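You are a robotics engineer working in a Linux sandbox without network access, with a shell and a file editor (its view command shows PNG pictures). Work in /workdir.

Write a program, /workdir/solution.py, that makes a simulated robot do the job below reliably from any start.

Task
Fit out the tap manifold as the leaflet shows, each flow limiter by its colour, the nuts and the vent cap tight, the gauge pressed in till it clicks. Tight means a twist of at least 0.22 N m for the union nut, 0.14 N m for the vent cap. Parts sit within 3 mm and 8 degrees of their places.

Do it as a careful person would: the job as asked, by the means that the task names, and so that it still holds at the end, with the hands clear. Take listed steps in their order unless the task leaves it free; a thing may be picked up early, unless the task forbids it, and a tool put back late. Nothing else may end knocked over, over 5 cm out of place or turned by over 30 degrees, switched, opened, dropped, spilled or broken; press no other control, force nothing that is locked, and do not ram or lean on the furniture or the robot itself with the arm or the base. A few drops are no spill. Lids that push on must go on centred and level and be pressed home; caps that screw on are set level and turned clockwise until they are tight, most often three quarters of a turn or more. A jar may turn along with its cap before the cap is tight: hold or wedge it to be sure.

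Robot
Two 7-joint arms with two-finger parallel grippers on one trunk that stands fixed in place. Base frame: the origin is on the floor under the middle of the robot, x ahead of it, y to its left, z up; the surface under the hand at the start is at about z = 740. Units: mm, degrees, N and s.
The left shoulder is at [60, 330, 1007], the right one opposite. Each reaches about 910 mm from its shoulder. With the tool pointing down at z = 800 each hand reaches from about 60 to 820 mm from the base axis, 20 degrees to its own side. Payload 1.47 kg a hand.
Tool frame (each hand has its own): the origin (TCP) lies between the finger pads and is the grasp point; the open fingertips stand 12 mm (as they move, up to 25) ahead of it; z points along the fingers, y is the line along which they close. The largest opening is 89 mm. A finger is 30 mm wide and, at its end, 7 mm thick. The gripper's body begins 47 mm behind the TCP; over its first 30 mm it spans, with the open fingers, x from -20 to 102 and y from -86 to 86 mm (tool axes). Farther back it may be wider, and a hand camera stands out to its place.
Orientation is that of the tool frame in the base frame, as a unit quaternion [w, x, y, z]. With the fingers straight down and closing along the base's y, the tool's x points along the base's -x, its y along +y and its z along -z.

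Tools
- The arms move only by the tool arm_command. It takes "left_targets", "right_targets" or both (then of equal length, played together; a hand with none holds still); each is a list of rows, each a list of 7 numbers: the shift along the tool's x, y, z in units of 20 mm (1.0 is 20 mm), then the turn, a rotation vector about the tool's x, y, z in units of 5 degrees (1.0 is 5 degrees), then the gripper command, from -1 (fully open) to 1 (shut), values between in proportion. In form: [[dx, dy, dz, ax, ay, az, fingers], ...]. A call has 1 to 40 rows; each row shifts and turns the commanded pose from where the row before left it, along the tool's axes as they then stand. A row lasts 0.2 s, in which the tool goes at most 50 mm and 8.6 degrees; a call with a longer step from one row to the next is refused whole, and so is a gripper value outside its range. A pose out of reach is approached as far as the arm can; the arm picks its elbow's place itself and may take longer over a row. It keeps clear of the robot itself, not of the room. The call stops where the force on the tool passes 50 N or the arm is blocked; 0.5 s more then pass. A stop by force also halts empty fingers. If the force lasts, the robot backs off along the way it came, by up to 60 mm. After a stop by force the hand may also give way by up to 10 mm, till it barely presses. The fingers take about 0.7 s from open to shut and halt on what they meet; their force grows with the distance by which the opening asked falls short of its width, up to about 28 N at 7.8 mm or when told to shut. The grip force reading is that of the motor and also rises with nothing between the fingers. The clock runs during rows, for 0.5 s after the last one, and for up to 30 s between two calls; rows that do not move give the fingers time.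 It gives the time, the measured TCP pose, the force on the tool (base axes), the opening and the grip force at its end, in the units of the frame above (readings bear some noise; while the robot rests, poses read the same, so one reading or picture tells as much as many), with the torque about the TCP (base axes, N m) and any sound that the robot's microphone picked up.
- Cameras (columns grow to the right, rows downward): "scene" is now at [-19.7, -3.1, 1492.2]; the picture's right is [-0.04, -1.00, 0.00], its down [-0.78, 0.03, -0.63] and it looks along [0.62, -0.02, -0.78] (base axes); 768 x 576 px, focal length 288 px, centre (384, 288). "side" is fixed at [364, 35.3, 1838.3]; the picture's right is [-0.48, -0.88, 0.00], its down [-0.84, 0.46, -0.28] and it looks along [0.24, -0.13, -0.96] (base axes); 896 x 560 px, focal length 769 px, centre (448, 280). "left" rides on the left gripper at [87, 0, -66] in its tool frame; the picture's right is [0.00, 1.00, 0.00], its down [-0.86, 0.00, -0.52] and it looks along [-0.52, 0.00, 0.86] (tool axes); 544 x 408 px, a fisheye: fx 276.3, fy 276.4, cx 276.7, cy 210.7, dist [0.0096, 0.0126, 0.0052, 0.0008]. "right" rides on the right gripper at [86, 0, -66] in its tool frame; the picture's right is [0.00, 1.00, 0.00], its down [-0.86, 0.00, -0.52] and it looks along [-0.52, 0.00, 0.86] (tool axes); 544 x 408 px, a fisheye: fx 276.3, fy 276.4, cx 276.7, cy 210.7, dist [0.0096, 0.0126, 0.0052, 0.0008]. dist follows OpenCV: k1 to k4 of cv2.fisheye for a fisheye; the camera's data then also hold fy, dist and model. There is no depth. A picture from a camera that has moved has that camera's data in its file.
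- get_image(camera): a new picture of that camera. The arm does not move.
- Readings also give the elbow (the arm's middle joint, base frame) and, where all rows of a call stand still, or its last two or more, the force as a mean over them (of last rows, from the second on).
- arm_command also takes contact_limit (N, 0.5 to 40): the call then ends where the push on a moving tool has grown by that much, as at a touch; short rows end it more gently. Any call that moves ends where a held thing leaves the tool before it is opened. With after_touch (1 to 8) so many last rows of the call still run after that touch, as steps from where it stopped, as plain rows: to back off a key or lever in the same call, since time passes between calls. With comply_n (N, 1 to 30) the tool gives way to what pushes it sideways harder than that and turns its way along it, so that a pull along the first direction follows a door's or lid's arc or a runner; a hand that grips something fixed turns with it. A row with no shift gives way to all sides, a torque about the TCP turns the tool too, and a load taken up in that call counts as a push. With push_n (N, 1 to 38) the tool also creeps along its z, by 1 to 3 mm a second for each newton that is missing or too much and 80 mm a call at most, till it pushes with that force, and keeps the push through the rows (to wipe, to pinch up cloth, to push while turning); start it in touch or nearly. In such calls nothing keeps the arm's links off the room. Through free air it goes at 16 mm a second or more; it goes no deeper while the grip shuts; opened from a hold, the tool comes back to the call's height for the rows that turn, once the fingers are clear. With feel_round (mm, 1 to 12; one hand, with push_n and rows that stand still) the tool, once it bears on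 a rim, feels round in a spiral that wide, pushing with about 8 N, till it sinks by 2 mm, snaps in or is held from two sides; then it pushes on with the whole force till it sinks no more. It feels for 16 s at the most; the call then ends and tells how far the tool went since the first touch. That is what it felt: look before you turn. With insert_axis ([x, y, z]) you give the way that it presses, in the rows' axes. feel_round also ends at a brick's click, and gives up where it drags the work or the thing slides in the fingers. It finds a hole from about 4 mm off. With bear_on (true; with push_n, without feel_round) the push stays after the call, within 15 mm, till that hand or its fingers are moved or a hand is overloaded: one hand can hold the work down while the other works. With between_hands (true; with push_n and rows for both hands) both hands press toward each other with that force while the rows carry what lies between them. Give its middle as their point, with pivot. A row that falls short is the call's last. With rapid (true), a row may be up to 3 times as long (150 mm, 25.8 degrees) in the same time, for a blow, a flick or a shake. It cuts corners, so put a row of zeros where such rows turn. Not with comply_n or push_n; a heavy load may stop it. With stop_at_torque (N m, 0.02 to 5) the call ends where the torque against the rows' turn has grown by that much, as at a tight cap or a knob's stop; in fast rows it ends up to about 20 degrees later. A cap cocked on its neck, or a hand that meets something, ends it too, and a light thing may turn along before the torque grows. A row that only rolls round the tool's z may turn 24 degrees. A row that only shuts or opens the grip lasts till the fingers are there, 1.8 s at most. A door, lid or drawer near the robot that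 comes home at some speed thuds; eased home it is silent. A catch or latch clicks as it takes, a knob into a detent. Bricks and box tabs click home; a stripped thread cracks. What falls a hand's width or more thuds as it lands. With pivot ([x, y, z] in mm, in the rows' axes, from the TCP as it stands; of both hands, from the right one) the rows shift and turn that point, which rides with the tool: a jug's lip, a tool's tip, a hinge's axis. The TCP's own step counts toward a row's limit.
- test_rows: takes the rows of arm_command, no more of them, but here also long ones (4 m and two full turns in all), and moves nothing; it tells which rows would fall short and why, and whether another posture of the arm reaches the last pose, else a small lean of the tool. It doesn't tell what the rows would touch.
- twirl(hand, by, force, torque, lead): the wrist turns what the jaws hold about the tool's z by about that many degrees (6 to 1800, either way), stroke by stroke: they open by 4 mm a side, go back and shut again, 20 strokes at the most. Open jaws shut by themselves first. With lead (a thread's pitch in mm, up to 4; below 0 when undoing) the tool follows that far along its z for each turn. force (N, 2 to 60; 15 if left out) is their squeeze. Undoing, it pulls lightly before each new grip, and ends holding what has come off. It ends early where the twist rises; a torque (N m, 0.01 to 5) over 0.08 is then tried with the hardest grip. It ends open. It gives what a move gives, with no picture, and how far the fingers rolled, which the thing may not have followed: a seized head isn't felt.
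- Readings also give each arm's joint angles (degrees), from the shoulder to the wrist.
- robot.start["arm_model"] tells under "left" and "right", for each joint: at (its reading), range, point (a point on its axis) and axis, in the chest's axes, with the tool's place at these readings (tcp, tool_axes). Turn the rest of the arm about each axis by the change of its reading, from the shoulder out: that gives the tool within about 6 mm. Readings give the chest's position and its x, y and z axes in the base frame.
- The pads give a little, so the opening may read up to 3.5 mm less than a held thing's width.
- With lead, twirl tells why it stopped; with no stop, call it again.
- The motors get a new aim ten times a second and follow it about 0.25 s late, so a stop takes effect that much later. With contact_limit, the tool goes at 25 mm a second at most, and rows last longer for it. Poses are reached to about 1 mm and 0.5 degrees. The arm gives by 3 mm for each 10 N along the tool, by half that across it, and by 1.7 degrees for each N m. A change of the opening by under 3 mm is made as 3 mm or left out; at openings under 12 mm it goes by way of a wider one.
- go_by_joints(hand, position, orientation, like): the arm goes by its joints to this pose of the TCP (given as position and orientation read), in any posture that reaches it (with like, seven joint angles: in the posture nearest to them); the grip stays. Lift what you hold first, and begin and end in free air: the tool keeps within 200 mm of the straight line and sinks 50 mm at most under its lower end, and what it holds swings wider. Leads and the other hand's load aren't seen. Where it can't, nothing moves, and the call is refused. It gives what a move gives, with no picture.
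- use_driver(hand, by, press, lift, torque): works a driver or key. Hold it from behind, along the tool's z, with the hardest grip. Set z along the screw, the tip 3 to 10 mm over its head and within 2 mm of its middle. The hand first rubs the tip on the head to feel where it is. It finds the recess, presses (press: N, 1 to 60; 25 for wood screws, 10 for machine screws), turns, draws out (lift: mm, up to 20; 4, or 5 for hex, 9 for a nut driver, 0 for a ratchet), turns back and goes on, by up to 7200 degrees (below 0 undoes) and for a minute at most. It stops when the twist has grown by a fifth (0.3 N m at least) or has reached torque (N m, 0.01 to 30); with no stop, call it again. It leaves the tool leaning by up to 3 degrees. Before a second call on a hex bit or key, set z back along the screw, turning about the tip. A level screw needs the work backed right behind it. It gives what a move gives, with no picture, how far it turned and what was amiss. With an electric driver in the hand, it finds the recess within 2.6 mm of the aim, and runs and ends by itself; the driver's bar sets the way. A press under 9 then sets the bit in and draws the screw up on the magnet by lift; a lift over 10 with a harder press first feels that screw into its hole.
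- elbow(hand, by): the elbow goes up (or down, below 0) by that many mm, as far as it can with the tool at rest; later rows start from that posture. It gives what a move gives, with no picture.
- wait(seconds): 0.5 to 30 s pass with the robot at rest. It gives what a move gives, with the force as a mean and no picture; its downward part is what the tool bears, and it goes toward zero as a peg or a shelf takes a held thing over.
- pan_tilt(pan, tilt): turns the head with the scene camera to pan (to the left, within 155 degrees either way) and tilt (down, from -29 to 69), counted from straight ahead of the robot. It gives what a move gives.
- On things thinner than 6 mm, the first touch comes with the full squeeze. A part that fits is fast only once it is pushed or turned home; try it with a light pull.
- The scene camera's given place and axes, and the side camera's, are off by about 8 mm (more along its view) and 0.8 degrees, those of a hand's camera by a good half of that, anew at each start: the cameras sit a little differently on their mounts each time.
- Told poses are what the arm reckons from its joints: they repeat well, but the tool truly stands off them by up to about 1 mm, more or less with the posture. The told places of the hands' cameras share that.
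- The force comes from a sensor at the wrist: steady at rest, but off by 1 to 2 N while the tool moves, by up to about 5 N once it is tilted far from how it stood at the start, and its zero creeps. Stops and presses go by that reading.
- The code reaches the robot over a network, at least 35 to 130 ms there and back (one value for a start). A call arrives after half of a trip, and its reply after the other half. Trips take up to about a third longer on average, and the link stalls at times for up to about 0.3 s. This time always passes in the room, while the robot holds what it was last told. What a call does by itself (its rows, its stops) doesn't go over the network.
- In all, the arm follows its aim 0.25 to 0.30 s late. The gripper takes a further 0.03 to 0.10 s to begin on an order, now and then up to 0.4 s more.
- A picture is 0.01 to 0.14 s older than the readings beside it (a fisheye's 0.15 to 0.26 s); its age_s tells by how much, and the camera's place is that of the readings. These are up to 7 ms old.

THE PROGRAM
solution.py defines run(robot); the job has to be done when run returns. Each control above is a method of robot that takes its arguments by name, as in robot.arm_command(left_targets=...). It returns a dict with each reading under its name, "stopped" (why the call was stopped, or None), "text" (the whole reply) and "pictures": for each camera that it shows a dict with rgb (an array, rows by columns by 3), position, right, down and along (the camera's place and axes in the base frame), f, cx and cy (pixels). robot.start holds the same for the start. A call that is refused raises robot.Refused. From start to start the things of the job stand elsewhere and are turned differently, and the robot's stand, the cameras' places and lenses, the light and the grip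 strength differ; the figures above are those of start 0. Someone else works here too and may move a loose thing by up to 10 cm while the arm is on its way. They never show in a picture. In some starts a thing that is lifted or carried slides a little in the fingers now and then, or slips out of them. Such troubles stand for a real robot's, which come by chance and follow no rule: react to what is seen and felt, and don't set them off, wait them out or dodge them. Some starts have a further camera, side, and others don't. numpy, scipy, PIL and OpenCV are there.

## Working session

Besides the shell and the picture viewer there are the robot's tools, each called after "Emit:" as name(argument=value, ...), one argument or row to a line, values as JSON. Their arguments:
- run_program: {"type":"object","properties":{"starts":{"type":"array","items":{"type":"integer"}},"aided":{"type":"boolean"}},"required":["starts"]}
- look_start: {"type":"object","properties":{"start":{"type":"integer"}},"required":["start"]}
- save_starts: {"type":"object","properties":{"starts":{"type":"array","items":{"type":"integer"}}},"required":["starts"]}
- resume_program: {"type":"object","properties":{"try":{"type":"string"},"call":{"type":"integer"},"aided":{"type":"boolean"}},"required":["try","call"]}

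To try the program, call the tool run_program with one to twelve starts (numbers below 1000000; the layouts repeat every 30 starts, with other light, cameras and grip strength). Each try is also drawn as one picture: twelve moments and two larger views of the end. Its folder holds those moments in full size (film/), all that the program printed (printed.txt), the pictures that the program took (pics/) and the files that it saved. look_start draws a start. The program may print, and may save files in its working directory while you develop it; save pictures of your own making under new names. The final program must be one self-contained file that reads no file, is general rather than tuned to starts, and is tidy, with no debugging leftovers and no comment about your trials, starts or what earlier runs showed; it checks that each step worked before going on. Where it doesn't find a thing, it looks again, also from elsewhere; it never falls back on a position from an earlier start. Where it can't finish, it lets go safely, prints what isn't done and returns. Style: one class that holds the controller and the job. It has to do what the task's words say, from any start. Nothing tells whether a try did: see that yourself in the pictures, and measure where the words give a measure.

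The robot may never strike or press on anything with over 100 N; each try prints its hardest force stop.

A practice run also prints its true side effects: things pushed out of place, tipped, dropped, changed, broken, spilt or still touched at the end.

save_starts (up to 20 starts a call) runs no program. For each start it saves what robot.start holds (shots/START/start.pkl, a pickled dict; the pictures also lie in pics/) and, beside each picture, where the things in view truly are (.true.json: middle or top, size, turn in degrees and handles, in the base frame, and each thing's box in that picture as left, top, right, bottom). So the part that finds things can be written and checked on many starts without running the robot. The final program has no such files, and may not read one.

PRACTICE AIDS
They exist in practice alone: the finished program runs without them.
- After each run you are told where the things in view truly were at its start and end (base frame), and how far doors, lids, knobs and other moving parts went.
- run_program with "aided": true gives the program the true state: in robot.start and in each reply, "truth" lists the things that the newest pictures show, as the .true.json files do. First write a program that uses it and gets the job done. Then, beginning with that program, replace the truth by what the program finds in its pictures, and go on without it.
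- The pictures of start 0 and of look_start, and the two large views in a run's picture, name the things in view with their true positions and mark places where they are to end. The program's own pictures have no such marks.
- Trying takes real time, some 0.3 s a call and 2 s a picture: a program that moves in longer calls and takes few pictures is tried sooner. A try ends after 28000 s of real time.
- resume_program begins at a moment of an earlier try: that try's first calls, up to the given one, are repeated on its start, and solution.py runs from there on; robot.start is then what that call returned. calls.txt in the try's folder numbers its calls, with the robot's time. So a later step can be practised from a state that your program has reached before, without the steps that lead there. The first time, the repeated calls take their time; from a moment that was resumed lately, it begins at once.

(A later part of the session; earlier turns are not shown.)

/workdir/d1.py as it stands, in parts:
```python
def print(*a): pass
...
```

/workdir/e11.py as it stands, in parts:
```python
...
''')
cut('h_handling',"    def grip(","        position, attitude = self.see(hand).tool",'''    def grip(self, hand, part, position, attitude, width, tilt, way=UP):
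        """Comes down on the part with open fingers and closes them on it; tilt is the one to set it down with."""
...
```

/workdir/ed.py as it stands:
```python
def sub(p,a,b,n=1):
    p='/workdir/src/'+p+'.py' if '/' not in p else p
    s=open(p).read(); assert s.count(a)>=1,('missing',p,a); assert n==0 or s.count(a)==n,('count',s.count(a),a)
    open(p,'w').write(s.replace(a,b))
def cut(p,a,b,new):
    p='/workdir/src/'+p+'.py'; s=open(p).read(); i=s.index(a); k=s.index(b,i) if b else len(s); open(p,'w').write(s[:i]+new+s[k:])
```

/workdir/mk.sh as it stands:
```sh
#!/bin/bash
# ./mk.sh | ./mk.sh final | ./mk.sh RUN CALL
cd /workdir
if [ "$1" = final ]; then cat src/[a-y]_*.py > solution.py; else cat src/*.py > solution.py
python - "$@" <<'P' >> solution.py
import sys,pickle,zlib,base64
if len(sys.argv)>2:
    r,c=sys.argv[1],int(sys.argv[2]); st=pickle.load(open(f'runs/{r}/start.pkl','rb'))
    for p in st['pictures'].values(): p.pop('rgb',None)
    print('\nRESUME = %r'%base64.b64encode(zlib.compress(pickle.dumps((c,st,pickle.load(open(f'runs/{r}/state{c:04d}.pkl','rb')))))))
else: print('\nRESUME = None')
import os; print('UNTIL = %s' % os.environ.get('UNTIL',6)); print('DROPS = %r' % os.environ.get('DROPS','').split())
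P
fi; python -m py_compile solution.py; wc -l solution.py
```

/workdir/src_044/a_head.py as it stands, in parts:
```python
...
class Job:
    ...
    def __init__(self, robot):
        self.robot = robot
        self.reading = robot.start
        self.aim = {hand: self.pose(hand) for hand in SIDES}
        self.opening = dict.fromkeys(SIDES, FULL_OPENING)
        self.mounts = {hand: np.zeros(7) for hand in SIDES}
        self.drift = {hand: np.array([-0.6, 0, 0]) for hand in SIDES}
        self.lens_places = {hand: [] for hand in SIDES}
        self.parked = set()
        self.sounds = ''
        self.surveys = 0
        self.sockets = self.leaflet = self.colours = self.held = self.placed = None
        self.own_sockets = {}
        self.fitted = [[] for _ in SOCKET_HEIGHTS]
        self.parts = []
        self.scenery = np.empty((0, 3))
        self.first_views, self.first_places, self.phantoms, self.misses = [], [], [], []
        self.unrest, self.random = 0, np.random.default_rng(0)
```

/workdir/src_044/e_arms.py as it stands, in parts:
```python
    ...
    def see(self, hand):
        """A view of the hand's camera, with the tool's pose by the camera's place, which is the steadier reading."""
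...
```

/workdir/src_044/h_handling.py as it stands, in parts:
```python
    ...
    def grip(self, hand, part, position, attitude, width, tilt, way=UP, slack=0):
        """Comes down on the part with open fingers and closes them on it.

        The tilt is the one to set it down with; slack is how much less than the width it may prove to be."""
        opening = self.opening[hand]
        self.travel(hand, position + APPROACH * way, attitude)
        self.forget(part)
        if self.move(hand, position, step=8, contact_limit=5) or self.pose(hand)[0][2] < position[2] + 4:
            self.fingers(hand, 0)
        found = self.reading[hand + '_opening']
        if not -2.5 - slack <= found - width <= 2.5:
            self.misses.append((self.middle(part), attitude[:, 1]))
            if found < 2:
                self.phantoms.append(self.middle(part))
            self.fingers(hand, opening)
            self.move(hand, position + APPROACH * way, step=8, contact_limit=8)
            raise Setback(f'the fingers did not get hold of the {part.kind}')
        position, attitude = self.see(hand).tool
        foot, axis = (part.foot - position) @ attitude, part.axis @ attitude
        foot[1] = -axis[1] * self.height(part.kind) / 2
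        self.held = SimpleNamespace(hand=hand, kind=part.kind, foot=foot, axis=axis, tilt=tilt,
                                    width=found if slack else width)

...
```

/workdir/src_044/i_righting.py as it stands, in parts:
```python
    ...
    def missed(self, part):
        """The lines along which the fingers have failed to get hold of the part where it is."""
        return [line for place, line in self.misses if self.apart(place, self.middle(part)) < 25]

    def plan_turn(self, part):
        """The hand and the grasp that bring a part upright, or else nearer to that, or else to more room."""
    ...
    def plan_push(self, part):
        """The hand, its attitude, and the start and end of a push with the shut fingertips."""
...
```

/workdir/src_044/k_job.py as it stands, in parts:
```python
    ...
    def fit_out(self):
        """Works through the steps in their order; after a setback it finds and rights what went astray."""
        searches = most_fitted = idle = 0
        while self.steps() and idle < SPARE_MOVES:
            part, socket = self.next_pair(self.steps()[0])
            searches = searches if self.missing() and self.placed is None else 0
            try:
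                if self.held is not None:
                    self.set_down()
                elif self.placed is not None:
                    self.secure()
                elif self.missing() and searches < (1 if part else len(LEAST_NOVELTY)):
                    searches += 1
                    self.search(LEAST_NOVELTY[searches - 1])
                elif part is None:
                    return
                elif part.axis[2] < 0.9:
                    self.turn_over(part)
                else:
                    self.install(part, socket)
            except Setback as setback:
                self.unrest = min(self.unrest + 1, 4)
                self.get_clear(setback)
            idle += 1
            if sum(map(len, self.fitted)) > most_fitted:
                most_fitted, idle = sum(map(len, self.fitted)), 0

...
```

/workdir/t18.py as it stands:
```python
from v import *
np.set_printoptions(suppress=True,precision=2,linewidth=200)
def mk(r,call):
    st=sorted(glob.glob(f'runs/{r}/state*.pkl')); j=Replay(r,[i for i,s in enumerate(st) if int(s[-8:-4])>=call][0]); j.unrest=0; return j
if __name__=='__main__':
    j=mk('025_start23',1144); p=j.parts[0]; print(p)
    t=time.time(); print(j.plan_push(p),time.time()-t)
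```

Emit:
run_program(
  starts=[50,51,52,53,54,55,56,57],
  aided=true,
)

```text
start 50: the program ran to its end; ended at 2311 s after 1566 calls; force stops 0; side effects: none; picture: runs/046_start50/film.png
truly, at the start (base frame, mm): mesh strainer middle [820.0, 247.0, 750.0], turned -82.0 degrees; green flow limiter middle [485.0, -81.0, 748.0], turned 171.0 degrees; hose tail middle [532.0, 82.0, 760.0], turned 150.0 degrees; mesh strainer middle [473.0, 346.0, 750.0], turned -147.0 degrees; orange flow limiter middle [408.0, -276.0, 748.0], turned 34.0 degrees; hose tail middle [535.0, 271.0, 760.0], turned 67.0 degrees; mesh strainer middle [566.0, -45.0, 750.0], turned 43.0 degrees; blue flow limiter middle [384.0, -50.0, 748.0], turned 39.0 degrees; hose tail middle [564.0, 218.0, 760.0], turned -47.0 degrees; mesh strainer middle [791.0, 200.0, 750.0], turned -140.0 degrees; green flow limiter middle [496.0, -269.0, 748.0], turned 63.0 degrees; hose tail middle [589.0, 123.0, 760.0], turned -113.0 degrees; union nut middle [598.0, 11.0, 752.0], turned 27.0 degrees; union nut middle [529.0, 9.0, 752.0], turned 143.0 degrees; union nut middle [534.0, -123.0, 752.0], turned -121.0 degrees; union nut middle [585.0, -207.0, 752.0], turned 101.0 degrees
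truly, at the end (base frame, mm): mesh strainer middle [686.0, 27.0, 801.0], turned -101.0 degrees; green flow limiter middle [686.0, -39.0, 819.0], turned -159.0 degrees; hose tail middle [686.0, -39.0, 838.0], turned 146.0 degrees; mesh strainer middle [686.0, 159.0, 801.0], turned -162.0 degrees; orange flow limiter middle [686.0, 93.0, 819.0], turned 74.0 degrees; hose tail middle [685.0, 159.0, 838.0], turned 59.0 degrees; mesh strainer middle [686.0, -39.0, 801.0], turned 49.0 degrees; blue flow limiter middle [686.0, 27.0, 819.0], turned 64.0 degrees; hose tail middle [685.0, 93.0, 838.0], turned -55.0 degrees; mesh strainer middle [686.0, 94.0, 801.0], turned -110.0 degrees; green flow limiter middle [685.0, 159.0, 819.0], turned 10.0 degrees; hose tail middle [685.0, 27.0, 838.0], turned -119.0 degrees; union nut middle [686.0, 159.0, 821.0], turned -39.0 degrees; union nut middle [686.0, 93.0, 821.0], turned 119.0 degrees; union nut middle [686.0, 27.0, 821.0], turned -110.0 degrees; union nut middle [686.0, -39.0, 821.0], turned 91.0 degrees
Setback: the strainer slipped in the fingers
Setback: the green slipped in the fingers
Setback: the nut slipped in the fingers
Setback: the gauge slipped in the fingers
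Setback: the cap slipped in the fingers
The manifold is fitted out.

start 51: the program ran to its end; ended at 2805 s after 1831 calls; force stops 0; side effects: none; picture: runs/046_start51/film.png
truly, at the start (base frame, mm): mesh strainer middle [589.0, 343.0, 750.0], turned -153.0 degrees; green flow limiter middle [530.0, -142.0, 748.0], turned 21.0 degrees; hose tail middle [643.0, 217.0, 760.0], turned -171.0 degrees; mesh strainer middle [543.0, 300.0, 750.0], turned -107.0 degrees; orange flow limiter middle [684.0, -400.0, 748.0], turned -14.0 degrees; hose tail middle [485.0, 45.0, 760.0], turned 80.0 degrees; mesh strainer middle [797.0, 95.0, 750.0], turned 20.0 degrees; blue flow limiter middle [625.0, -216.0, 748.0], turned -174.0 degrees; hose tail middle [604.0, 58.0, 760.0], turned -63.0 degrees; mesh strainer middle [485.0, -10.0, 750.0], turned 30.0 degrees; green flow limiter middle [599.0, -395.0, 748.0], turned 76.0 degrees; hose tail middle [537.0, -187.0, 760.0], turned -108.0 degrees; union nut middle [597.0, -45.0, 752.0], turned 172.0 degrees; union nut middle [589.0, -154.0, 752.0], turned -27.0 degrees; union nut middle [605.0, -294.0, 752.0], turned -83.0 degrees; union nut middle [520.0, -401.0, 752.0], turned 89.0 degrees
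truly, at the end (base frame, mm): mesh strainer middle [736.0, 60.0, 801.0], turned 124.0 degrees; green flow limiter middle [736.0, 59.0, 819.0], turned 56.0 degrees; hose tail middle [735.0, -72.0, 838.0], turned -15.0 degrees; mesh strainer middle [736.0, -6.0, 801.0], turned -134.0 degrees; orange flow limiter middle [735.0, -7.0, 819.0], turned -107.0 degrees; hose tail middle [735.0, -7.0, 838.0], turned 61.0 degrees; mesh strainer middle [736.0, -73.0, 801.0], turned -10.0 degrees; blue flow limiter middle [736.0, -72.0, 819.0], turned -163.0 degrees; hose tail middle [735.0, 59.0, 838.0], turned -57.0 degrees; mesh strainer middle [736.0, -139.0, 801.0], turned 18.0 degrees; green flow limiter middle [736.0, -139.0, 819.0], turned 94.0 degrees; hose tail middle [735.0, -139.0, 838.0], turned -111.0 degrees; union nut middle [736.0, -7.0, 821.0], turned 101.0 degrees; union nut middle [736.0, -73.0, 821.0], turned -34.0 degrees; union nut middle [736.0, 59.0, 821.0], turned -32.0 degrees; union nut middle [736.0, -139.0, 821.0], turned 89.0 degrees
Setback: the fingers did not get hold of the strainer
Setback: the strainer slipped in the fingers
Setback: the orange slipped in the fingers
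Setback: the tail slipped in the fingers
Setback: the fingers did not get hold of the tail
Setback: the nut slipped in the fingers
Setback: the gauge slipped in the fingers
Setback: the cap did not go in
Setback: the cap did not sit at its place
The manifold is fitted out.

start 52: the program ran to its end; ended at 2162 s after 1494 calls; force stops 0; side effects: none; picture: runs/046_start52/film.png
truly, at the start (base frame, mm): mesh strainer middle [565.0, 284.0, 750.0], turned 102.0 degrees; green flow limiter middle [538.0, -26.0, 748.0], turned -59.0 degrees; hose tail middle [554.0, 130.0, 760.0], turned -158.0 degrees; mesh strainer middle [464.0, -55.0, 750.0], turned -78.0 degrees; orange flow limiter middle [460.0, -284.0, 748.0], turned 8.0 degrees; hose tail middle [474.0, -7.0, 760.0], turned -124.0 degrees; mesh strainer middle [539.0, 248.0, 750.0], turned -177.0 degrees; blue flow limiter middle [485.0, -198.0, 748.0], turned -116.0 degrees; hose tail middle [435.0, -238.0, 760.0], turned -30.0 degrees; mesh strainer middle [596.0, 84.0, 750.0], turned -63.0 degrees; green flow limiter middle [507.0, -367.0, 748.0], turned 134.0 degrees; hose tail middle [484.0, -97.0, 760.0], turned 6.0 degrees; union nut middle [557.0, -115.0, 752.0], turned 168.0 degrees; union nut middle [573.0, -221.0, 752.0], turned -25.0 degrees; union nut middle [573.0, -282.0, 752.0], turned -91.0 degrees; union nut middle [722.0, -451.0, 752.0], turned -129.0 degrees
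truly, at the end (base frame, mm): mesh strainer middle [686.0, 9.0, 801.0], turned 51.0 degrees; green flow limiter middle [686.0, 9.0, 819.0], turned -63.0 degrees; hose tail middle [685.0, 9.0, 838.0], turned -164.0 degrees; mesh strainer middle [686.0, -188.0, 801.0], turned -90.0 degrees; hose tail middle [686.0, -57.0, 838.0], turned -141.0 degrees; mesh strainer middle [686.0, -57.0, 801.0], turned 163.0 degrees; blue flow limiter middle [686.0, -123.0, 819.0], turned -115.0 degrees; hose tail middle [686.0, -189.0, 838.0], turned -32.0 degrees; mesh strainer middle [686.0, -123.0, 801.0], turned -111.0 degrees; hose tail middle [686.0, -123.0, 838.0], turned -17.0 degrees; union nut middle [686.0, -57.0, 821.0], turned 126.0 degrees; union nut middle [686.0, -123.0, 821.0], turned -28.0 degrees; union nut middle [686.0, -189.0, 821.0], turned -70.0 degrees; union nut middle [686.0, 9.0, 821.0], turned -179.0 degrees; pressure gauge middle [686.0, 75.0, 813.0], turned 56.0 degrees; vent cap middle [686.0, -255.0, 807.0], turned 44.0 degrees
Setback: the strainer slipped in the fingers
Setback: the tail slipped in the fingers
Setback: the nut slipped in the fingers
Setback: the fingers did not get hold of the nut
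Setback: the nut is not as it was
Setback: the gauge slipped in the fingers
Setback: the fingers did not get hold of the gauge
The manifold is fitted out.

start 53: the program ran to its end; ended at 3529 s after 2647 calls; force stops 0; side effects: none; picture: runs/046_start53/film.png
truly, at the start (base frame, mm): mesh strainer middle [467.0, -122.0, 750.0], turned -175.0 degrees; green flow limiter middle [408.0, -131.0, 748.0], turned 52.0 degrees; hose tail middle [598.0, 58.0, 760.0], turned -3.0 degrees; mesh strainer middle [608.0, -38.0, 750.0], turned -33.0 degrees; orange flow limiter middle [651.0, -454.0, 748.0], turned 146.0 degrees; hose tail middle [424.0, 92.0, 760.0], turned -20.0 degrees; mesh strainer middle [406.0, 287.0, 750.0], turned -105.0 degrees; blue flow limiter middle [455.0, -203.0, 748.0], turned -83.0 degrees; hose tail middle [554.0, 324.0, 760.0], turned -11.0 degrees; mesh strainer middle [546.0, -73.0, 750.0], turned 119.0 degrees; green flow limiter middle [396.0, -238.0, 748.0], turned 5.0 degrees; hose tail middle [415.0, 183.0, 760.0], turned 23.0 degrees; union nut middle [552.0, -134.0, 752.0], turned 61.0 degrees; union nut middle [575.0, -249.0, 752.0], turned -96.0 degrees; union nut middle [592.0, -330.0, 752.0], turned -7.0 degrees; union nut middle [746.0, -383.0, 752.0], turned 53.0 degrees
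truly, at the end (base frame, mm): mesh strainer middle [686.0, -139.0, 801.0], turned 170.0 degrees; green flow limiter middle [686.0, 59.0, 819.0], turned 52.0 degrees; hose tail middle [686.0, -139.0, 838.0], turned -46.0 degrees; mesh strainer middle [686.0, -7.0, 801.0], turned -51.0 degrees; orange flow limiter middle [686.0, -7.0, 819.0], turned -81.0 degrees; hose tail middle [686.0, -73.0, 838.0], turned -46.0 degrees; mesh strainer middle [686.0, 59.0, 801.0], turned -150.0 degrees; blue flow limiter middle [685.0, -73.0, 819.0], turned -77.0 degrees; hose tail middle [686.0, 59.0, 838.0], turned -37.0 degrees; mesh strainer middle [687.0, -73.0, 801.0], turned 126.0 degrees; hose tail middle [686.0, -7.0, 838.0], turned -7.0 degrees; union nut middle [686.0, 59.0, 821.0], turned 41.0 degrees; union nut middle [686.0, -7.0, 821.0], turned -94.0 degrees; union nut middle [686.0, -139.0, 821.0], turned 4.0 degrees; union nut middle [686.0, -73.0, 821.0], turned 71.0 degrees; pressure gauge middle [686.0, 125.0, 813.0], turned -174.0 degrees
Setback: the strainer slipped in the fingers
Setback: the fingers did not get hold of the strainer
Setback: the orange slipped in the fingers
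Setback: the tail slipped in the fingers
Setback: the fingers did not get hold of the tail
Setback: the fingers did not get hold of the tail
Setback: the fingers did not get hold of the tail
Setback: the fingers did not get hold of the tail
Setback: the fingers did not get hold of the tail
Setback: the fingers did not get hold of the tail
Setback: the fingers did not get hold of the tail
Setback: the fingers did not get hold of the tail
Setback: the fingers did not get hold of the tail
Setback: the fingers did not get hold of the tail
Setback: the fingers did not get hold of the tail
Setback: the fingers did not get hold of the tail
Setback: the nut slipped in the fingers
Setback: the cap slipped in the fingers
The manifold is fitted out.

start 54: the program ran to its end; ended at 2887 s after 1822 calls; force stops 0; side effects: none; picture: runs/046_start54/film.png
truly, at the start (base frame, mm): mesh strainer middle [486.0, 263.0, 750.0], turned -109.0 degrees; green flow limiter middle [580.0, -207.0, 748.0], turned 138.0 degrees; hose tail middle [768.0, -13.0, 760.0], turned 55.0 degrees; mesh strainer middle [496.0, -37.0, 750.0], turned -170.0 degrees; orange flow limiter middle [486.0, -319.0, 748.0], turned 165.0 degrees; hose tail middle [622.0, 133.0, 760.0], turned 28.0 degrees; mesh strainer middle [774.0, 190.0, 750.0], turned -142.0 degrees; blue flow limiter middle [497.0, -85.0, 748.0], turned 131.0 degrees; hose tail middle [566.0, 124.0, 760.0], turned 71.0 degrees; mesh strainer middle [492.0, 134.0, 750.0], turned -60.0 degrees; green flow limiter middle [424.0, -150.0, 748.0], turned -78.0 degrees; hose tail middle [753.0, -98.0, 760.0], turned -179.0 degrees; union nut middle [557.0, 35.0, 752.0], turned 125.0 degrees; union nut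 middle [558.0, -133.0, 752.0], turned -97.0 degrees; union nut middle [588.0, -256.0, 752.0], turned -82.0 degrees; union nut middle [632.0, -318.0, 752.0], turned 65.0 degrees
truly, at the end (base frame, mm): mesh strainer middle [686.0, 110.0, 801.0], turned -127.0 degrees; green flow limiter middle [686.0, 110.0, 819.0], turned 92.0 degrees; hose tail middle [686.0, -23.0, 838.0], turned 129.0 degrees; mesh strainer middle [686.0, -89.0, 801.0], turned 164.0 degrees; orange flow limiter middle [686.0, 44.0, 819.0], turned -160.0 degrees; hose tail middle [686.0, 44.0, 838.0], turned 13.0 degrees; mesh strainer middle [686.0, -22.0, 801.0], turned -88.0 degrees; blue flow limiter middle [686.0, -23.0, 819.0], turned 133.0 degrees; hose tail middle [686.0, 110.0, 838.0], turned 76.0 degrees; mesh strainer middle [686.0, 43.0, 801.0], turned -78.0 degrees; green flow limiter middle [686.0, -89.0, 819.0], turned -85.0 degrees; hose tail middle [686.0, -89.0, 838.0], turned -154.0 degrees; union nut middle [686.0, 109.0, 821.0], turned 123.0 degrees; union nut middle [686.0, -23.0, 821.0], turned -93.0 degrees; union nut middle [686.0, -89.0, 821.0], turned -110.0 degrees; union nut middle [686.0, 43.0, 821.0], turned 126.0 degrees
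Setback: the strainer slipped in the fingers
Setback: the fingers did not get hold of the strainer
Setback: the green slipped in the fingers
Setback: the fingers did not get hold of the green
Setback: the tail slipped in the fingers
Setback: the nut slipped in the fingers
Setback: the fingers did not get hold of the nut
Setback: the gauge slipped in the fingers
Setback: the fingers did not get hold of the gauge
The manifold is fitted out.

start 55: the program ran to its end; ended at 3002 s after 1907 calls; force stops 0; side effects: none; picture: runs/046_start55/film.png
truly, at the start (base frame, mm): mesh strainer middle [488.0, 94.0, 750.0], turned -67.0 degrees; green flow limiter middle [559.0, -119.0, 748.0], turned 163.0 degrees; hose tail middle [596.0, 121.0, 760.0], turned 25.0 degrees; mesh strainer middle [543.0, 108.0, 750.0], turned -163.0 degrees; orange flow limiter middle [519.0, -276.0, 748.0], turned 156.0 degrees; hose tail middle [429.0, 61.0, 760.0], turned -142.0 degrees; mesh strainer middle [462.0, 200.0, 750.0], turned -54.0 degrees; blue flow limiter middle [559.0, -180.0, 748.0], turned -57.0 degrees; hose tail middle [769.0, -40.0, 760.0], turned 106.0 degrees; mesh strainer middle [569.0, 57.0, 750.0], turned 35.0 degrees; green flow limiter middle [546.0, -312.0, 748.0], turned -10.0 degrees; hose tail middle [522.0, 289.0, 760.0], turned 111.0 degrees; union nut middle [531.0, -55.0, 752.0], turned -25.0 degrees; union nut middle [510.0, -159.0, 752.0], turned -177.0 degrees; union nut middle [671.0, -279.0, 752.0], turned -7.0 degrees; union nut middle [596.0, -352.0, 752.0], turned -122.0 degrees
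truly, at the end (base frame, mm): mesh strainer middle [686.0, -23.0, 801.0], turned -86.0 degrees; green flow limiter middle [686.0, 109.0, 819.0], turned 28.0 degrees; hose tail middle [685.0, 43.0, 838.0], turned 21.0 degrees; mesh strainer middle [686.0, 43.0, 801.0], turned -173.0 degrees; orange flow limiter middle [686.0, 43.0, 819.0], turned 179.0 degrees; hose tail middle [686.0, -23.0, 838.0], turned -163.0 degrees; blue flow limiter middle [686.0, -23.0, 819.0], turned -52.0 degrees; hose tail middle [686.0, -89.0, 838.0], turned -37.0 degrees; mesh strainer middle [686.0, -89.0, 801.0], turned 65.0 degrees; green flow limiter middle [686.0, -89.0, 819.0], turned 13.0 degrees; hose tail middle [686.0, 109.0, 838.0], turned 98.0 degrees; union nut middle [686.0, 109.0, 821.0], turned -16.0 degrees; union nut middle [686.0, 43.0, 821.0], turned -177.0 degrees; union nut middle [686.0, -23.0, 821.0], turned 6.0 degrees; union nut middle [686.0, -89.0, 821.0], turned -133.0 degrees; pressure gauge middle [686.0, 175.0, 813.0], turned -4.0 degrees
Setback: the strainer slipped in the fingers
Setback: the fingers did not get hold of the strainer
Setback: the fingers did not get hold of the strainer
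Setback: the green slipped in the fingers
Setback: the tail slipped in the fingers
Setback: the nut slipped in the fingers
Setback: the gauge slipped in the fingers
Setback: the cap slipped in the fingers
The manifold is fitted out.

start 56: the program ran to its end; ended at 2893 s after 1917 calls; force stops 0; side effects: none; picture: runs/046_start56/film.png
truly, at the start (base frame, mm): mesh strainer middle [615.0, 136.0, 750.0], turned 74.0 degrees; green flow limiter middle [530.0, -158.0, 748.0], turned -49.0 degrees; hose tail middle [578.0, 7.0, 760.0], turned -174.0 degrees; mesh strainer middle [446.0, 169.0, 750.0], turned -156.0 degrees; orange flow limiter middle [407.0, -238.0, 748.0], turned 55.0 degrees; hose tail middle [463.0, -90.0, 760.0], turned -166.0 degrees; mesh strainer middle [852.0, 63.0, 750.0], turned -169.0 degrees; blue flow limiter middle [555.0, -229.0, 748.0], turned -48.0 degrees; hose tail middle [463.0, -14.0, 760.0], turned 60.0 degrees; mesh strainer middle [579.0, 267.0, 750.0], turned 44.0 degrees; green flow limiter middle [566.0, -363.0, 748.0], turned 48.0 degrees; hose tail middle [514.0, -53.0, 760.0], turned 21.0 degrees; union nut middle [600.0, -101.0, 752.0], turned -73.0 degrees; union nut middle [614.0, -207.0, 752.0], turned -88.0 degrees; union nut middle [496.0, -239.0, 752.0], turned 74.0 degrees; union nut middle [715.0, -464.0, 752.0], turned 180.0 degrees
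truly, at the end (base frame, mm): mesh strainer middle [686.0, -189.0, 801.0], turned 17.0 degrees; green flow limiter middle [686.0, -189.0, 819.0], turned -57.0 degrees; hose tail middle [685.0, 9.0, 838.0], turned -171.0 degrees; orange flow limiter middle [685.0, -57.0, 819.0], turned 82.0 degrees; hose tail middle [685.0, -189.0, 838.0], turned 174.0 degrees; blue flow limiter middle [686.0, -123.0, 819.0], turned -52.0 degrees; hose tail middle [685.0, -56.0, 838.0], turned 45.0 degrees; mesh strainer middle [686.0, 9.0, 801.0], turned 18.0 degrees; green flow limiter middle [685.0, 9.0, 819.0], turned -148.0 degrees; hose tail middle [685.0, -122.0, 838.0], turned 7.0 degrees; union nut middle [686.0, -57.0, 821.0], turned -112.0 degrees; union nut middle [686.0, -123.0, 821.0], turned -91.0 degrees; union nut middle [686.0, -189.0, 821.0], turned 51.0 degrees; union nut middle [686.0, 9.0, 821.0], turned -139.0 degrees; pressure gauge middle [686.0, 75.0, 813.0], turned 130.0 degrees; vent cap middle [686.0, -255.0, 807.0], turned -126.0 degrees
Setback: the strainer slipped in the fingers
Setback: the fingers did not get hold of the strainer
Setback: the green slipped in the fingers
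Setback: the green did not sit at its place
Setback: the green slipped in the fingers
Setback: the nut slipped in the fingers
Setback: the fingers did not get hold of the nut
Setback: the nut slipped in the fingers
Setback: the gauge slipped in the fingers
Setback: the fingers did not get hold of the gauge
Setback: the cap did not go in
Setback: the cap did not sit at its place
The manifold is fitted out.

start 57: the program ran to its end; ended at 2938 s after 1979 calls; force stops 0; side effects: none; picture: runs/046_start57/film.png
truly, at the start (base frame, mm): mesh strainer middle [501.0, 221.0, 750.0], turned -144.0 degrees; green flow limiter middle [576.0, 29.0, 748.0], turned -41.0 degrees; hose tail middle [762.0, 266.0, 760.0], turned -23.0 degrees; mesh strainer middle [504.0, 378.0, 750.0], turned 164.0 degrees; orange flow limiter middle [667.0, -309.0, 748.0], turned -106.0 degrees; hose tail middle [606.0, 177.0, 760.0], turned 23.0 degrees; mesh strainer middle [351.0, 280.0, 750.0], turned -28.0 degrees; blue flow limiter middle [513.0, -55.0, 748.0], turned 92.0 degrees; hose tail middle [439.0, 57.0, 760.0], turned 90.0 degrees; mesh strainer middle [523.0, 6.0, 750.0], turned 13.0 degrees; green flow limiter middle [512.0, -185.0, 748.0], turned -140.0 degrees; hose tail middle [785.0, -47.0, 760.0], turned -149.0 degrees; union nut middle [575.0, 123.0, 752.0], turned 43.0 degrees; union nut middle [461.0, 4.0, 752.0], turned -54.0 degrees; union nut middle [684.0, -213.0, 752.0], turned -2.0 degrees; union nut middle [597.0, -171.0, 752.0], turned 152.0 degrees
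truly, at the end (base frame, mm): mesh strainer middle [686.0, 27.0, 801.0], turned -162.0 degrees; green flow limiter middle [685.0, 160.0, 819.0], turned -3.0 degrees; hose tail middle [685.0, 160.0, 838.0], turned -32.0 degrees; mesh strainer middle [686.0, 160.0, 801.0], turned 152.0 degrees; orange flow limiter middle [686.0, 94.0, 819.0], turned -139.0 degrees; hose tail middle [685.0, 94.0, 838.0], turned 16.0 degrees; mesh strainer middle [686.0, 93.0, 801.0], turned -55.0 degrees; blue flow limiter middle [685.0, 27.0, 819.0], turned 106.0 degrees; hose tail middle [685.0, 28.0, 838.0], turned 99.0 degrees; mesh strainer middle [686.0, -39.0, 801.0], turned -126.0 degrees; green flow limiter middle [686.0, -39.0, 819.0], turned -122.0 degrees; hose tail middle [685.0, -39.0, 838.0], turned -145.0 degrees; union nut middle [686.0, 159.0, 821.0], turned 17.0 degrees; union nut middle [686.0, 93.0, 821.0], turned -47.0 degrees; union nut middle [686.0, 27.0, 821.0], turned -56.0 degrees; union nut middle [686.0, -39.0, 821.0], turned 140.0 degrees
Setback: the strainer slipped in the fingers
Setback: the fingers did not get hold of the strainer
Setback: the orange slipped in the fingers
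Setback: the orange slipped in the fingers
Setback: the tail slipped in the fingers
Setback: the nut slipped in the fingers
Setback: the fingers did not get hold of the nut
Setback: the gauge slipped in the fingers
Setback: the cap is not as it was
Setback: the cap slipped in the fingers
Setback: the fingers did not get hold of the cap
The manifold is fitted out.
```

```bash
cd /workdir; cp -r src src_046; grep -n -E "turn_over|plan_turn|plan_push|make_room|EXAMINED|SETBACK grip|fingers .* 0 |ODD|  move " runs/046_start53/log.txt | awk -F'[# ]' '$2>650 && $2<2100' | cut -c1-290 | head -90
```

```text
239:#686   ODD {'name': 'hose tail', 'centre': [655.0, -148.0, 768.0], 'size': [24.0, 24.0, 40.0], 'yaw': -7.0, 'tilt': 0, 'foot_top_z': [748.0, 788.0]}
243:#703   EXAMINED tail v169-172 True [ 654.7 -147.4  767. ] az 0 el 90 (hose t [-0.3  0.6 -1. ] tilt 0)
252:#710       SETBACK grip the fingers did not get hold of the tail
259:#789   ODD {'name': 'hose tail', 'centre': [655.0, -148.0, 768.0], 'size': [24.0, 24.0, 40.0], 'yaw': -7.0, 'tilt': 0, 'foot_top_z': [748.0, 788.0]}
262:#807   EXAMINED tail v198-201 True [ 655.7 -147.6  767. ] az 0 el 90 (hose t [ 0.7  0.4 -1. ] tilt 0)
271:#816       SETBACK grip the fingers did not get hold of the tail
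279:#896   ODD {'name': 'hose tail', 'centre': [655.0, -148.0, 768.0], 'size': [24.0, 24.0, 40.0], 'yaw': -7.0, 'tilt': 0, 'foot_top_z': [748.0, 788.0]}
282:#912     move right [ 526.4 -142.   801.2] R -> True [ 526.8 -142.   802.2] e[0. 0. 0.] F[2.0, -0.8, 1.6] T[-0.01, 0.33, 0.17] op88.7 
283:#914   EXAMINED tail v227-230 True [ 655.1 -147.   767. ] az 0 el 90 (hose t [ 0.1  1.  -1. ] tilt 0)
292:#923       SETBACK grip the fingers did not get hold of the tail
299:#1002   ODD {'name': 'hose tail', 'centre': [655.0, -148.0, 768.0], 'size': [24.0, 24.0, 40.0], 'yaw': -7.0, 'tilt': 0, 'foot_top_z': [748.0, 788.0]}
302:#1016     move right [ 525.9 -142.6  801.2] R -> True [ 525.8 -142.4  801.2] e[0. 0. 0.] F[2.2, -0.7, 1.3] T[-0.01, 0.32, 0.18] op88.4 
303:#1018   EXAMINED tail v256-259 True [ 654.6 -147.5  767. ] az 0 el 90 (hose t [-0.4  0.5 -1. ] tilt 0)
312:#1027       SETBACK grip the fingers did not get hold of the tail
319:#1107   ODD {'name': 'hose tail', 'centre': [655.0, -148.0, 768.0], 'size': [24.0, 24.0, 40.0], 'yaw': -7.0, 'tilt': 0, 'foot_top_z': [748.0, 788.0]}
322:#1123   EXAMINED tail v285-288 True [ 655.6 -147.6  767. ] az 0 el 90 (hose t [ 0.6  0.4 -1. ] tilt 0)
331:#1133       SETBACK grip the fingers did not get hold of the tail
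338:#1212   ODD {'name': 'hose tail', 'centre': [655.0, -148.0, 768.0], 'size': [24.0, 24.0, 40.0], 'yaw': -7.0, 'tilt': 0, 'foot_top_z': [748.0, 788.0]}
341:#1227   EXAMINED tail v314-317 True [ 655.1 -147.6  767. ] az 0 el 90 (hose t [ 0.1  0.4 -1. ] tilt 0)
350:#1236       SETBACK grip the fingers did not get hold of the tail
357:#1316   ODD {'name': 'hose tail', 'centre': [655.0, -148.0, 768.0], 'size': [24.0, 24.0, 40.0], 'yaw': -7.0, 'tilt': 0, 'foot_top_z': [748.0, 788.0]}
360:#1333   EXAMINED tail v343-346 True [ 655.6 -147.   767. ] az 0 el 90 (hose t [ 0.6  1.  -1. ] tilt 0)
369:#1342       SETBACK grip the fingers did not get hold of the tail
376:#1422   ODD {'name': 'hose tail', 'centre': [655.0, -148.0, 768.0], 'size': [24.0, 24.0, 40.0], 'yaw': -7.0, 'tilt': 0, 'foot_top_z': [748.0, 788.0]}
379:#1439   EXAMINED tail v372-375 True [ 654.8 -147.5  767. ] az 0 el 90 (hose t [-0.2  0.5 -1. ] tilt 0)
388:#1449       SETBACK grip the fingers did not get hold of the tail
395:#1528   ODD {'name': 'hose tail', 'centre': [655.0, -148.0, 768.0], 'size': [24.0, 24.0, 40.0], 'yaw': -7.0, 'tilt': 0, 'foot_top_z': [748.0, 788.0]}
398:#1542     move right [ 525.7 -143.1  801.2] R -> True [ 526.2 -143.   801.7] e[0. 0. 0.] F[2.2, -1.0, 1.6] T[-0.01, 0.34, 0.2] op88.7 
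399:#1544   EXAMINED tail v401-404 True [ 654.4 -148.1  767. ] az 0 el 90 (hose t [-0.6 -0.1 -1. ] tilt 0)
408:#1553       SETBACK grip the fingers did not get hold of the tail
415:#1632   ODD {'name': 'hose tail', 'centre': [655.0, -148.0, 768.0], 'size': [24.0, 24.0, 40.0], 'yaw': -7.0, 'tilt': 0, 'foot_top_z': [748.0, 788.0]}
418:#1650   EXAMINED tail v430-433 True [ 655.3 -147.6  767. ] az 0 el 90 (hose t [ 0.3  0.4 -1. ] tilt 0)
427:#1659       SETBACK grip the fingers did not get hold of the tail
434:#1739   ODD {'name': 'hose tail', 'centre': [655.0, -148.0, 768.0], 'size': [24.0, 24.0, 40.0], 'yaw': -7.0, 'tilt': 0, 'foot_top_z': [748.0, 788.0]}
437:#1755   EXAMINED tail v459-462 True [ 655.1 -147.6  767. ] az 0 el 90 (hose t [ 0.1  0.4 -1. ] tilt 0)
445:#1763       SETBACK grip the fingers did not get hold of the tail
452:#1842   ODD {'name': 'hose tail', 'centre': [655.0, -148.0, 768.0], 'size': [24.0, 24.0, 40.0], 'yaw': -7.0, 'tilt': 0, 'foot_top_z': [748.0, 788.0]}
455:#1859   EXAMINED tail v488-491 True [ 655.8 -147.4  767. ] az 0 el 90 (hose t [ 0.8  0.6 -1. ] tilt 0)
464:#1868       fingers left 0 -> None [ 640.9 -146.7  797.8] e[0.1 0.3 0.2] F[0.4, 0.2, 0.1] T[-0.03, 0.09, -0.01] op11.9 
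481:#1894       fingers left 0 -> None [551.1 324.3 787.4] e[-0.7 -0.2  0.2] F[0.6, -0.3, 0.1] T[0.06, 0.12, 0.02] op11.6 
497:#1917       fingers right 0 -> None [423.4  90.9 787.3] e[-0.4 -0.4  0.2] F[1.0, -0.5, 0.7] T[0.03, 0.16, 0.05] op11.9 
513:#1939       fingers right 0 -> None [414.4 182.3 787.7] e[-0.4 -0.4  0.6] F[1.5, -0.3, 0.7] T[0.0, 0.23, 0.06] op11.6 
529:#1961       fingers right 0 -> None [ 745.5 -384.2  773.3] e[-0.2 -1.8 -0.2] F[1.4, -0.4, 0.2] T[0.05, 0.19, 0.02] op34.0 
539:#2059   EXAMINED nut v534-537 True [ 720.6 -315.4  752.5] az 0 el 90 (union  [-0.4  0.6  0.5] tilt 0)
547:#2066       fingers right 0 -> None [ 720.6 -316.6  773.6] e[ 0.1 -1.  -0. ] F[1.7, 0.0, 0.3] T[0.02, 0.21, 0.01] op33.7 
556:#2079     move right [684.  -72.3 847.2] -> True [685.3 -73.2 848.9] e[ 1.3 -0.9  1.6] F[3.9, -1.0, 1.0] T[0.1, 0.15, 0.05] op33.7 
564:#2089     fingers right 0 -> None [686.2 -71.9 846.1] e[-0.9  0.5  0.1] F[-1.3, 0.9, 0.9] T[0.01, 0.16, 0.06] op34.0 
566:#2094     fingers right 0 -> None [686.6 -72.  844.3] e[-0.5  0.4 -1.1] F[-1.6, 0.6, 0.9] T[0.02, 0.15, 0.02] op34.0 
568:#2098     fingers right 0 -> None [686.5 -71.8 844.3] e[-0.8  0.  -0.5] F[-1.1, -0.7, 0.1] T[0.06, 0.13, 0.02] op33.7 
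```

```bash
cd /workdir && sed -n '244,256p;263,272p;284,293p;438,466p' runs/046_start53/log.txt | cut -c1-260; grep -n -A12 "^70[5-9]\|^ *70[6-9]" runs/046_start53/calls.txt | cut -c1-250 | head -30
```

```text
#703 stock 5469 missing () gau[610.4 208.9]0.90 nut[ 553.2 -132.8]0.80 nut[ 576.5 -248.2]0.80 tai[424.5  92.8]0.78 nut[ 747.4 -382. ]0.78 cap[ 772.5 -234.8]0.77 tai[415.1 184.6]0.76 nut[ 593.7 -329.4]0.75 tai[553.  325.6]0.61 tai[ 654.7 -147.4]0.29
#703 install {kind=tail foot=[ 654.7 -147.4  747. ] axis=[0. 0. 1.] score=0.29} 4
#703   plan_carry {kind=tail foot=[ 654.7 -147.4  747. ] axis=[0. 0. 1.] score=0.29} 4 -> {cost=10.51 hand=right tilt=46 yaw=5.06 goal_yaw=17.00}
#703   pick {kind=tail foot=[ 654.7 -147.4  747. ] axis=[0. 0. 1.] score=0.29} {cost=10.51 hand=right tilt=46 yaw=5.06 goal_yaw=17.00}
#704     fingers right 24 -> None [ 527.3 -142.7  800.6] e[ 0.4 -0.1  0.5] F[1.7, -1.0, 1.6] T[-0.01, 0.33, 0.19] op23.5 
#707     match_top v173 tail [ 655.3 -147.9  747. ] 3 -> (0.78 [ 655.6 -147.3  747. ])
#707     confirm {kind=tail foot=[ 655.6 -147.3  747. ] axis=[0. 0. 1.] score=0.29} {cost=10.51 hand=right tilt=46 yaw=5.06 goal_yaw=17.00} -> True
#707     grip right {kind=tail foot=[ 655.6 -147.3  747. ] axis=[0. 0. 1.] score=0.29} [ 642.1 -148.5  794.1] R 12 46
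#710       SETBACK grip the fingers did not get hold of the tail
#710     SETBACK pick the fingers did not get hold of the tail
#710   SETBACK install the fingers did not get hold of the tail
#710 get_clear the fingers did not get hold of the tail
#713 search 0.18
#807 stock 5511 missing () gau[610.4 208.9]0.90 nut[ 553.2 -132.8]0.80 nut[ 576.5 -248.2]0.80 tai[424.5  92.8]0.78 nut[ 747.4 -382. ]0.78 cap[ 772.5 -234.8]0.77 tai[415.1 184.6]0.76 nut[ 593.7 -329.4]0.75 tai[553.  325.6]0.61 tai[ 655.7 -147.6]0.30
#807 install {kind=tail foot=[ 655.7 -147.6  747. ] axis=[0. 0. 1.] score=0.30} 4
#807   plan_carry {kind=tail foot=[ 655.7 -147.6  747. ] axis=[0. 0. 1.] score=0.30} 4 -> {cost=13.91 hand=right tilt=46 yaw=5.01 goal_yaw=29.00}
#807   pick {kind=tail foot=[ 655.7 -147.6  747. ] axis=[0. 0. 1.] score=0.30} {cost=13.91 hand=right tilt=46 yaw=5.01 goal_yaw=29.00}
#808     unwind right
#813     match_top v202 tail [ 655.7 -147.6  747. ] 3 -> (0.84 [ 655.7 -147.   747. ])
#813     confirm {kind=tail foot=[ 655.7 -147.   747. ] axis=[0. 0. 1.] score=0.30} {cost=13.91 hand=right tilt=46 yaw=5.01 goal_yaw=29.00} -> True
#813     grip right {kind=tail foot=[ 655.7 -147.   747. ] axis=[0. 0. 1.] score=0.30} [ 642.2 -148.2  794.1] R 12 46
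#816       SETBACK grip the fingers did not get hold of the tail
#816     SETBACK pick the fingers did not get hold of the tail
#914 stock 5275 missing () gau[610.4 208.9]0.90 nut[ 553.2 -132.8]0.80 nut[ 576.5 -248.2]0.80 tai[424.5  92.8]0.78 nut[ 747.4 -382. ]0.78 cap[ 772.5 -234.8]0.77 tai[415.1 184.6]0.76 nut[ 593.7 -329.4]0.75 tai[553.  325.6]0.61 tai[ 655.1 -147. ]0.26
#914 install {kind=tail foot=[ 655.1 -147.   747. ] axis=[0. 0. 1.] score=0.26} 4
#914   plan_carry {kind=tail foot=[ 655.1 -147.   747. ] axis=[0. 0. 1.] score=0.26} 4 -> {cost=14.13 hand=right tilt=46 yaw=5.08 goal_yaw=29.00}
#914   pick {kind=tail foot=[ 655.1 -147.   747. ] axis=[0. 0. 1.] score=0.26} {cost=14.13 hand=right tilt=46 yaw=5.08 goal_yaw=29.00}
#915     unwind right
#920     match_top v231 tail [ 655.1 -147.6  747. ] 3 -> (0.82 [ 655.4 -147.1  747. ])
#920     confirm {kind=tail foot=[ 655.4 -147.1  747. ] axis=[0. 0. 1.] score=0.26} {cost=14.13 hand=right tilt=46 yaw=5.08 goal_yaw=29.00} -> True
#920     grip right {kind=tail foot=[ 655.4 -147.1  747. ] axis=[0. 0. 1.] score=0.26} [ 642.  -148.3  794.1] R 12 46
#923       SETBACK grip the fingers did not get hold of the tail
#923     SETBACK pick the fingers did not get hold of the tail
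#1755 stock 5565 missing () gau[610.4 208.9]0.90 nut[ 553.2 -132.8]0.80 nut[ 576.5 -248.2]0.80 tai[424.5  92.8]0.78 nut[ 747.4 -382. ]0.78 cap[ 772.5 -234.8]0.77 tai[415.1 184.6]0.76 nut[ 593.7 -329.4]0.75 tai[553.  325.6]0.61 tai[ 655.1 -147.6]0.30
#1755 install {kind=tail foot=[ 655.1 -147.6  747. ] axis=[0. 0. 1.] score=0.30} 4
#1755   plan_carry {kind=tail foot=[ 655.1 -147.6  747. ] axis=[0. 0. 1.] score=0.30} 4 -> {cost=12.87 hand=right tilt=46 yaw=5.03 goal_yaw=17.00}
#1755   pick {kind=tail foot=[ 655.1 -147.6  747. ] axis=[0. 0. 1.] score=0.30} {cost=12.87 hand=right tilt=46 yaw=5.03 goal_yaw=17.00}
#1760     match_top v463 tail [ 655.  -147.6  747. ] 3 -> (0.82 [ 655.7 -147.3  747. ])
#1760     confirm {kind=tail foot=[ 655.7 -147.3  747. ] axis=[0. 0. 1.] score=0.30} {cost=12.87 hand=right tilt=46 yaw=5.03 goal_yaw=17.00} -> True
#1760     grip right {kind=tail foot=[ 655.7 -147.3  747. ] axis=[0. 0. 1.] score=0.30} [ 642.3 -148.5  794.1] R 12 46
#1763       SETBACK grip the fingers did not get hold of the tail
#1763     SETBACK pick the fingers did not get hold of the tail
#1763   SETBACK install the fingers did not get hold of the tail
#1763 get_clear the fingers did not get hold of the tail
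#1766 search 0.18
#1766   overview
#1767     unwind right
#1842   ODD {'name': 'hose tail', 'centre': [655.0, -148.0, 768.0], 'size': [24.0, 24.0, 40.0], 'yaw': -7.0, 'tilt': 0, 'foot_top_z': [748.0, 788.0]}
#1842   find_strays L24 tail 0.18 -> L9
#1842   examine {kind=tail foot=[ 655.4 -146.3  747. ] axis=[0. 0. 1.] score=0.30}
#1859   EXAMINED tail v488-491 True [ 655.8 -147.4  767. ] az 0 el 90 (hose t [ 0.8  0.6 -1. ] tilt 0)
#1859 stock 5329 missing () gau[610.4 208.9]0.90 nut[ 553.2 -132.8]0.80 nut[ 576.5 -248.2]0.80 tai[424.5  92.8]0.78 nut[ 747.4 -382. ]0.78 cap[ 772.5 -234.8]0.77 tai[415.1 184.6]0.76 nut[ 593.7 -329.4]0.75 tai[553.  325.6]0.61 tai[ 655.8 -147.4]0.30
#1859 install {kind=tail foot=[ 655.8 -147.4  747. ] axis=[0. 0. 1.] score=0.30} 4
#1859   plan_carry {kind=tail foot=[ 655.8 -147.4  747. ] axis=[0. 0. 1.] score=0.30} 4 -> {cost=12.89 hand=left tilt=46 yaw=-2.70 goal_yaw=-36.75}
#1859   pick {kind=tail foot=[ 655.8 -147.4  747. ] axis=[0. 0. 1.] score=0.30} {cost=12.89 hand=left tilt=46 yaw=-2.70 goal_yaw=-36.75}
#1860     unwind left
#1865     match_top v492 tail [ 654.2 -147.3  747. ] 3 -> (0.83 [ 654.8 -147.2  747. ])
#1865     confirm {kind=tail foot=[ 654.8 -147.2  747. ] axis=[0. 0. 1.] score=0.30} {cost=12.89 hand=left tilt=46 yaw=-2.70 goal_yaw=-36.75} -> True
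#1865     grip left {kind=tail foot=[ 654.8 -147.2  747. ] axis=[0. 0. 1.] score=0.30} [ 641.3 -146.6  794.1] R 12 46
#1868       fingers left 0 -> None [ 640.9 -146.7  797.8] e[0.1 0.3 0.2] F[0.4, 0.2, 0.1] T[-0.03, 0.09, -0.01] op11.9 
#1870   aim_at 4 {cost=12.89 hand=left tilt=46 yaw=-2.70 goal_yaw=-36.75}
#1875     TRUEHELD v494 hose tail [ 0.8 -0.2 -0.6] tilt 1
705:705 884.3 s arm_command
706:706 885.4 s wait
707:707 885.4 s get_image
708:708 886.6 s arm_command
709:709 889.3 s arm_command
710-710 891.5 s arm_command
711-711 892.5 s wait
712-712 893.5 s arm_command
713-713 896.5 s arm_command
714-714 899.1 s arm_command
715-715 903.0 s go_by_joints
716-716 904.4 s arm_command
717-717 905.4 s wait
718-718 905.5 s get_image
719-719 906.8 s arm_command
720-720 907.9 s wait
721-721 907.9 s get_image
```

```bash
cd /workdir && python - <<'P'
from ed import *
sub('k_job',"elif part.axis[2] < 0.9:\n","elif part.axis[2] < 0.9 or len(self.missed(part)) > 1:\n")
sub('h_handling',"""        position, attitude = self.see(hand).tool
""","""        self.misses = []
        position, attitude = self.see(hand).tool
""")
P
python - <<'P'
from t18 import *
j=mk('046_start53',914); p=[p for p in j.parts if abs(p.foot[0]-655)<3][0]; print(j.misses); print(j.plan_turn(p)); print(j.plan_push(p))
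P
UNTIL=3 ./mk.sh 046_start53 914
```

```text
[(array([687.07,  -6.18, 820.  ]), array([ 0.46, -0.89,  0.  ])), (array([ 687.25, -138.18,  840.  ]), array([ 0.29, -0.96,  0.  ])), (array([ 655.56, -147.29,  767.  ]), array([ 0.09, -1.  ,  0.  ])), (array([ 655.66, -147.02,  767.  ]), array([ 0.09, -1.  ,  0.  ]))]
('right', namespace(kind='tail', foot=array([-9.77, -0.  , 48.34]), axis=array([-0.07,  0.  , -1.  ]), width=12, slack=0, tilt=np.float64(-4.0), attitude=array([[-1.  ,  0.  ,  0.07],
       [ 0.  ,  1.  , -0.  ],
       [-0.07,  0.  , -1.  ]]), position=array([ 641.93, -147.  ,  794.54]), way=array([-1.,  0.,  1.]), cost=np.float64(6.558158269945231)))
('right', array([[ 0.27,  0.69,  0.68],
       [ 0.82, -0.53,  0.21],
       [ 0.5 ,  0.5 , -0.71]]), array([ 643.17, -177.64,  779.4 ]), array([ 632.58, -117.57,  779.4 ]))
1780 solution.py
```

Emit:
resume_program(
  try="046_start53",
  call=914,
  aided=true,
)

```text
start 53: the program ran to its end; ended at 1324 s after 125 calls; force stops 0; side effects: none; picture: runs/047_start53/film.png
truly, at the start (base frame, mm): mesh strainer middle [467.0, -122.0, 750.0], turned -175.0 degrees; green flow limiter middle [408.0, -131.0, 748.0], turned 52.0 degrees; hose tail middle [598.0, 58.0, 760.0], turned -3.0 degrees; mesh strainer middle [608.0, -38.0, 750.0], turned -33.0 degrees; orange flow limiter middle [651.0, -454.0, 748.0], turned 146.0 degrees; hose tail middle [424.0, 92.0, 760.0], turned -20.0 degrees; mesh strainer middle [406.0, 287.0, 750.0], turned -105.0 degrees; blue flow limiter middle [455.0, -203.0, 748.0], turned -83.0 degrees; hose tail middle [554.0, 324.0, 760.0], turned -11.0 degrees; mesh strainer middle [546.0, -73.0, 750.0], turned 119.0 degrees; green flow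 limiter middle [396.0, -238.0, 748.0], turned 5.0 degrees; hose tail middle [415.0, 183.0, 760.0], turned 23.0 degrees; union nut middle [552.0, -134.0, 752.0], turned 61.0 degrees; union nut middle [575.0, -249.0, 752.0], turned -96.0 degrees; union nut middle [592.0, -330.0, 752.0], turned -7.0 degrees; union nut middle [746.0, -383.0, 752.0], turned 53.0 degrees
truly, at the end (base frame, mm): mesh strainer middle [686.0, -139.0, 801.0], turned 170.0 degrees; green flow limiter middle [686.0, 60.0, 819.0], turned 52.0 degrees; hose tail middle [686.0, -139.0, 838.0], turned 113.0 degrees; mesh strainer middle [686.0, -7.0, 801.0], turned -51.0 degrees; orange flow limiter middle [686.0, -6.0, 819.0], turned -81.0 degrees; hose tail middle [685.0, -73.0, 838.0], turned -47.0 degrees; mesh strainer middle [686.0, 59.0, 801.0], turned -150.0 degrees; blue flow limiter middle [686.0, -73.0, 819.0], turned -79.0 degrees; hose tail middle [686.0, 60.0, 838.0], turned -9.0 degrees; mesh strainer middle [687.0, -73.0, 801.0], turned 126.0 degrees; green flow limiter middle [686.0, -139.0, 819.0], turned 6.0 degrees; hose tail middle [685.0, -6.0, 838.0], turned -5.0 degrees; union nut middle [552.0, -134.0, 752.0], turned 61.0 degrees; union nut middle [575.0, -249.0, 752.0], turned -96.0 degrees; union nut middle [592.0, -330.0, 752.0], turned -7.0 degrees; union nut middle [746.0, -383.0, 752.0], turned 53.0 degrees
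The manifold is fitted out.
```

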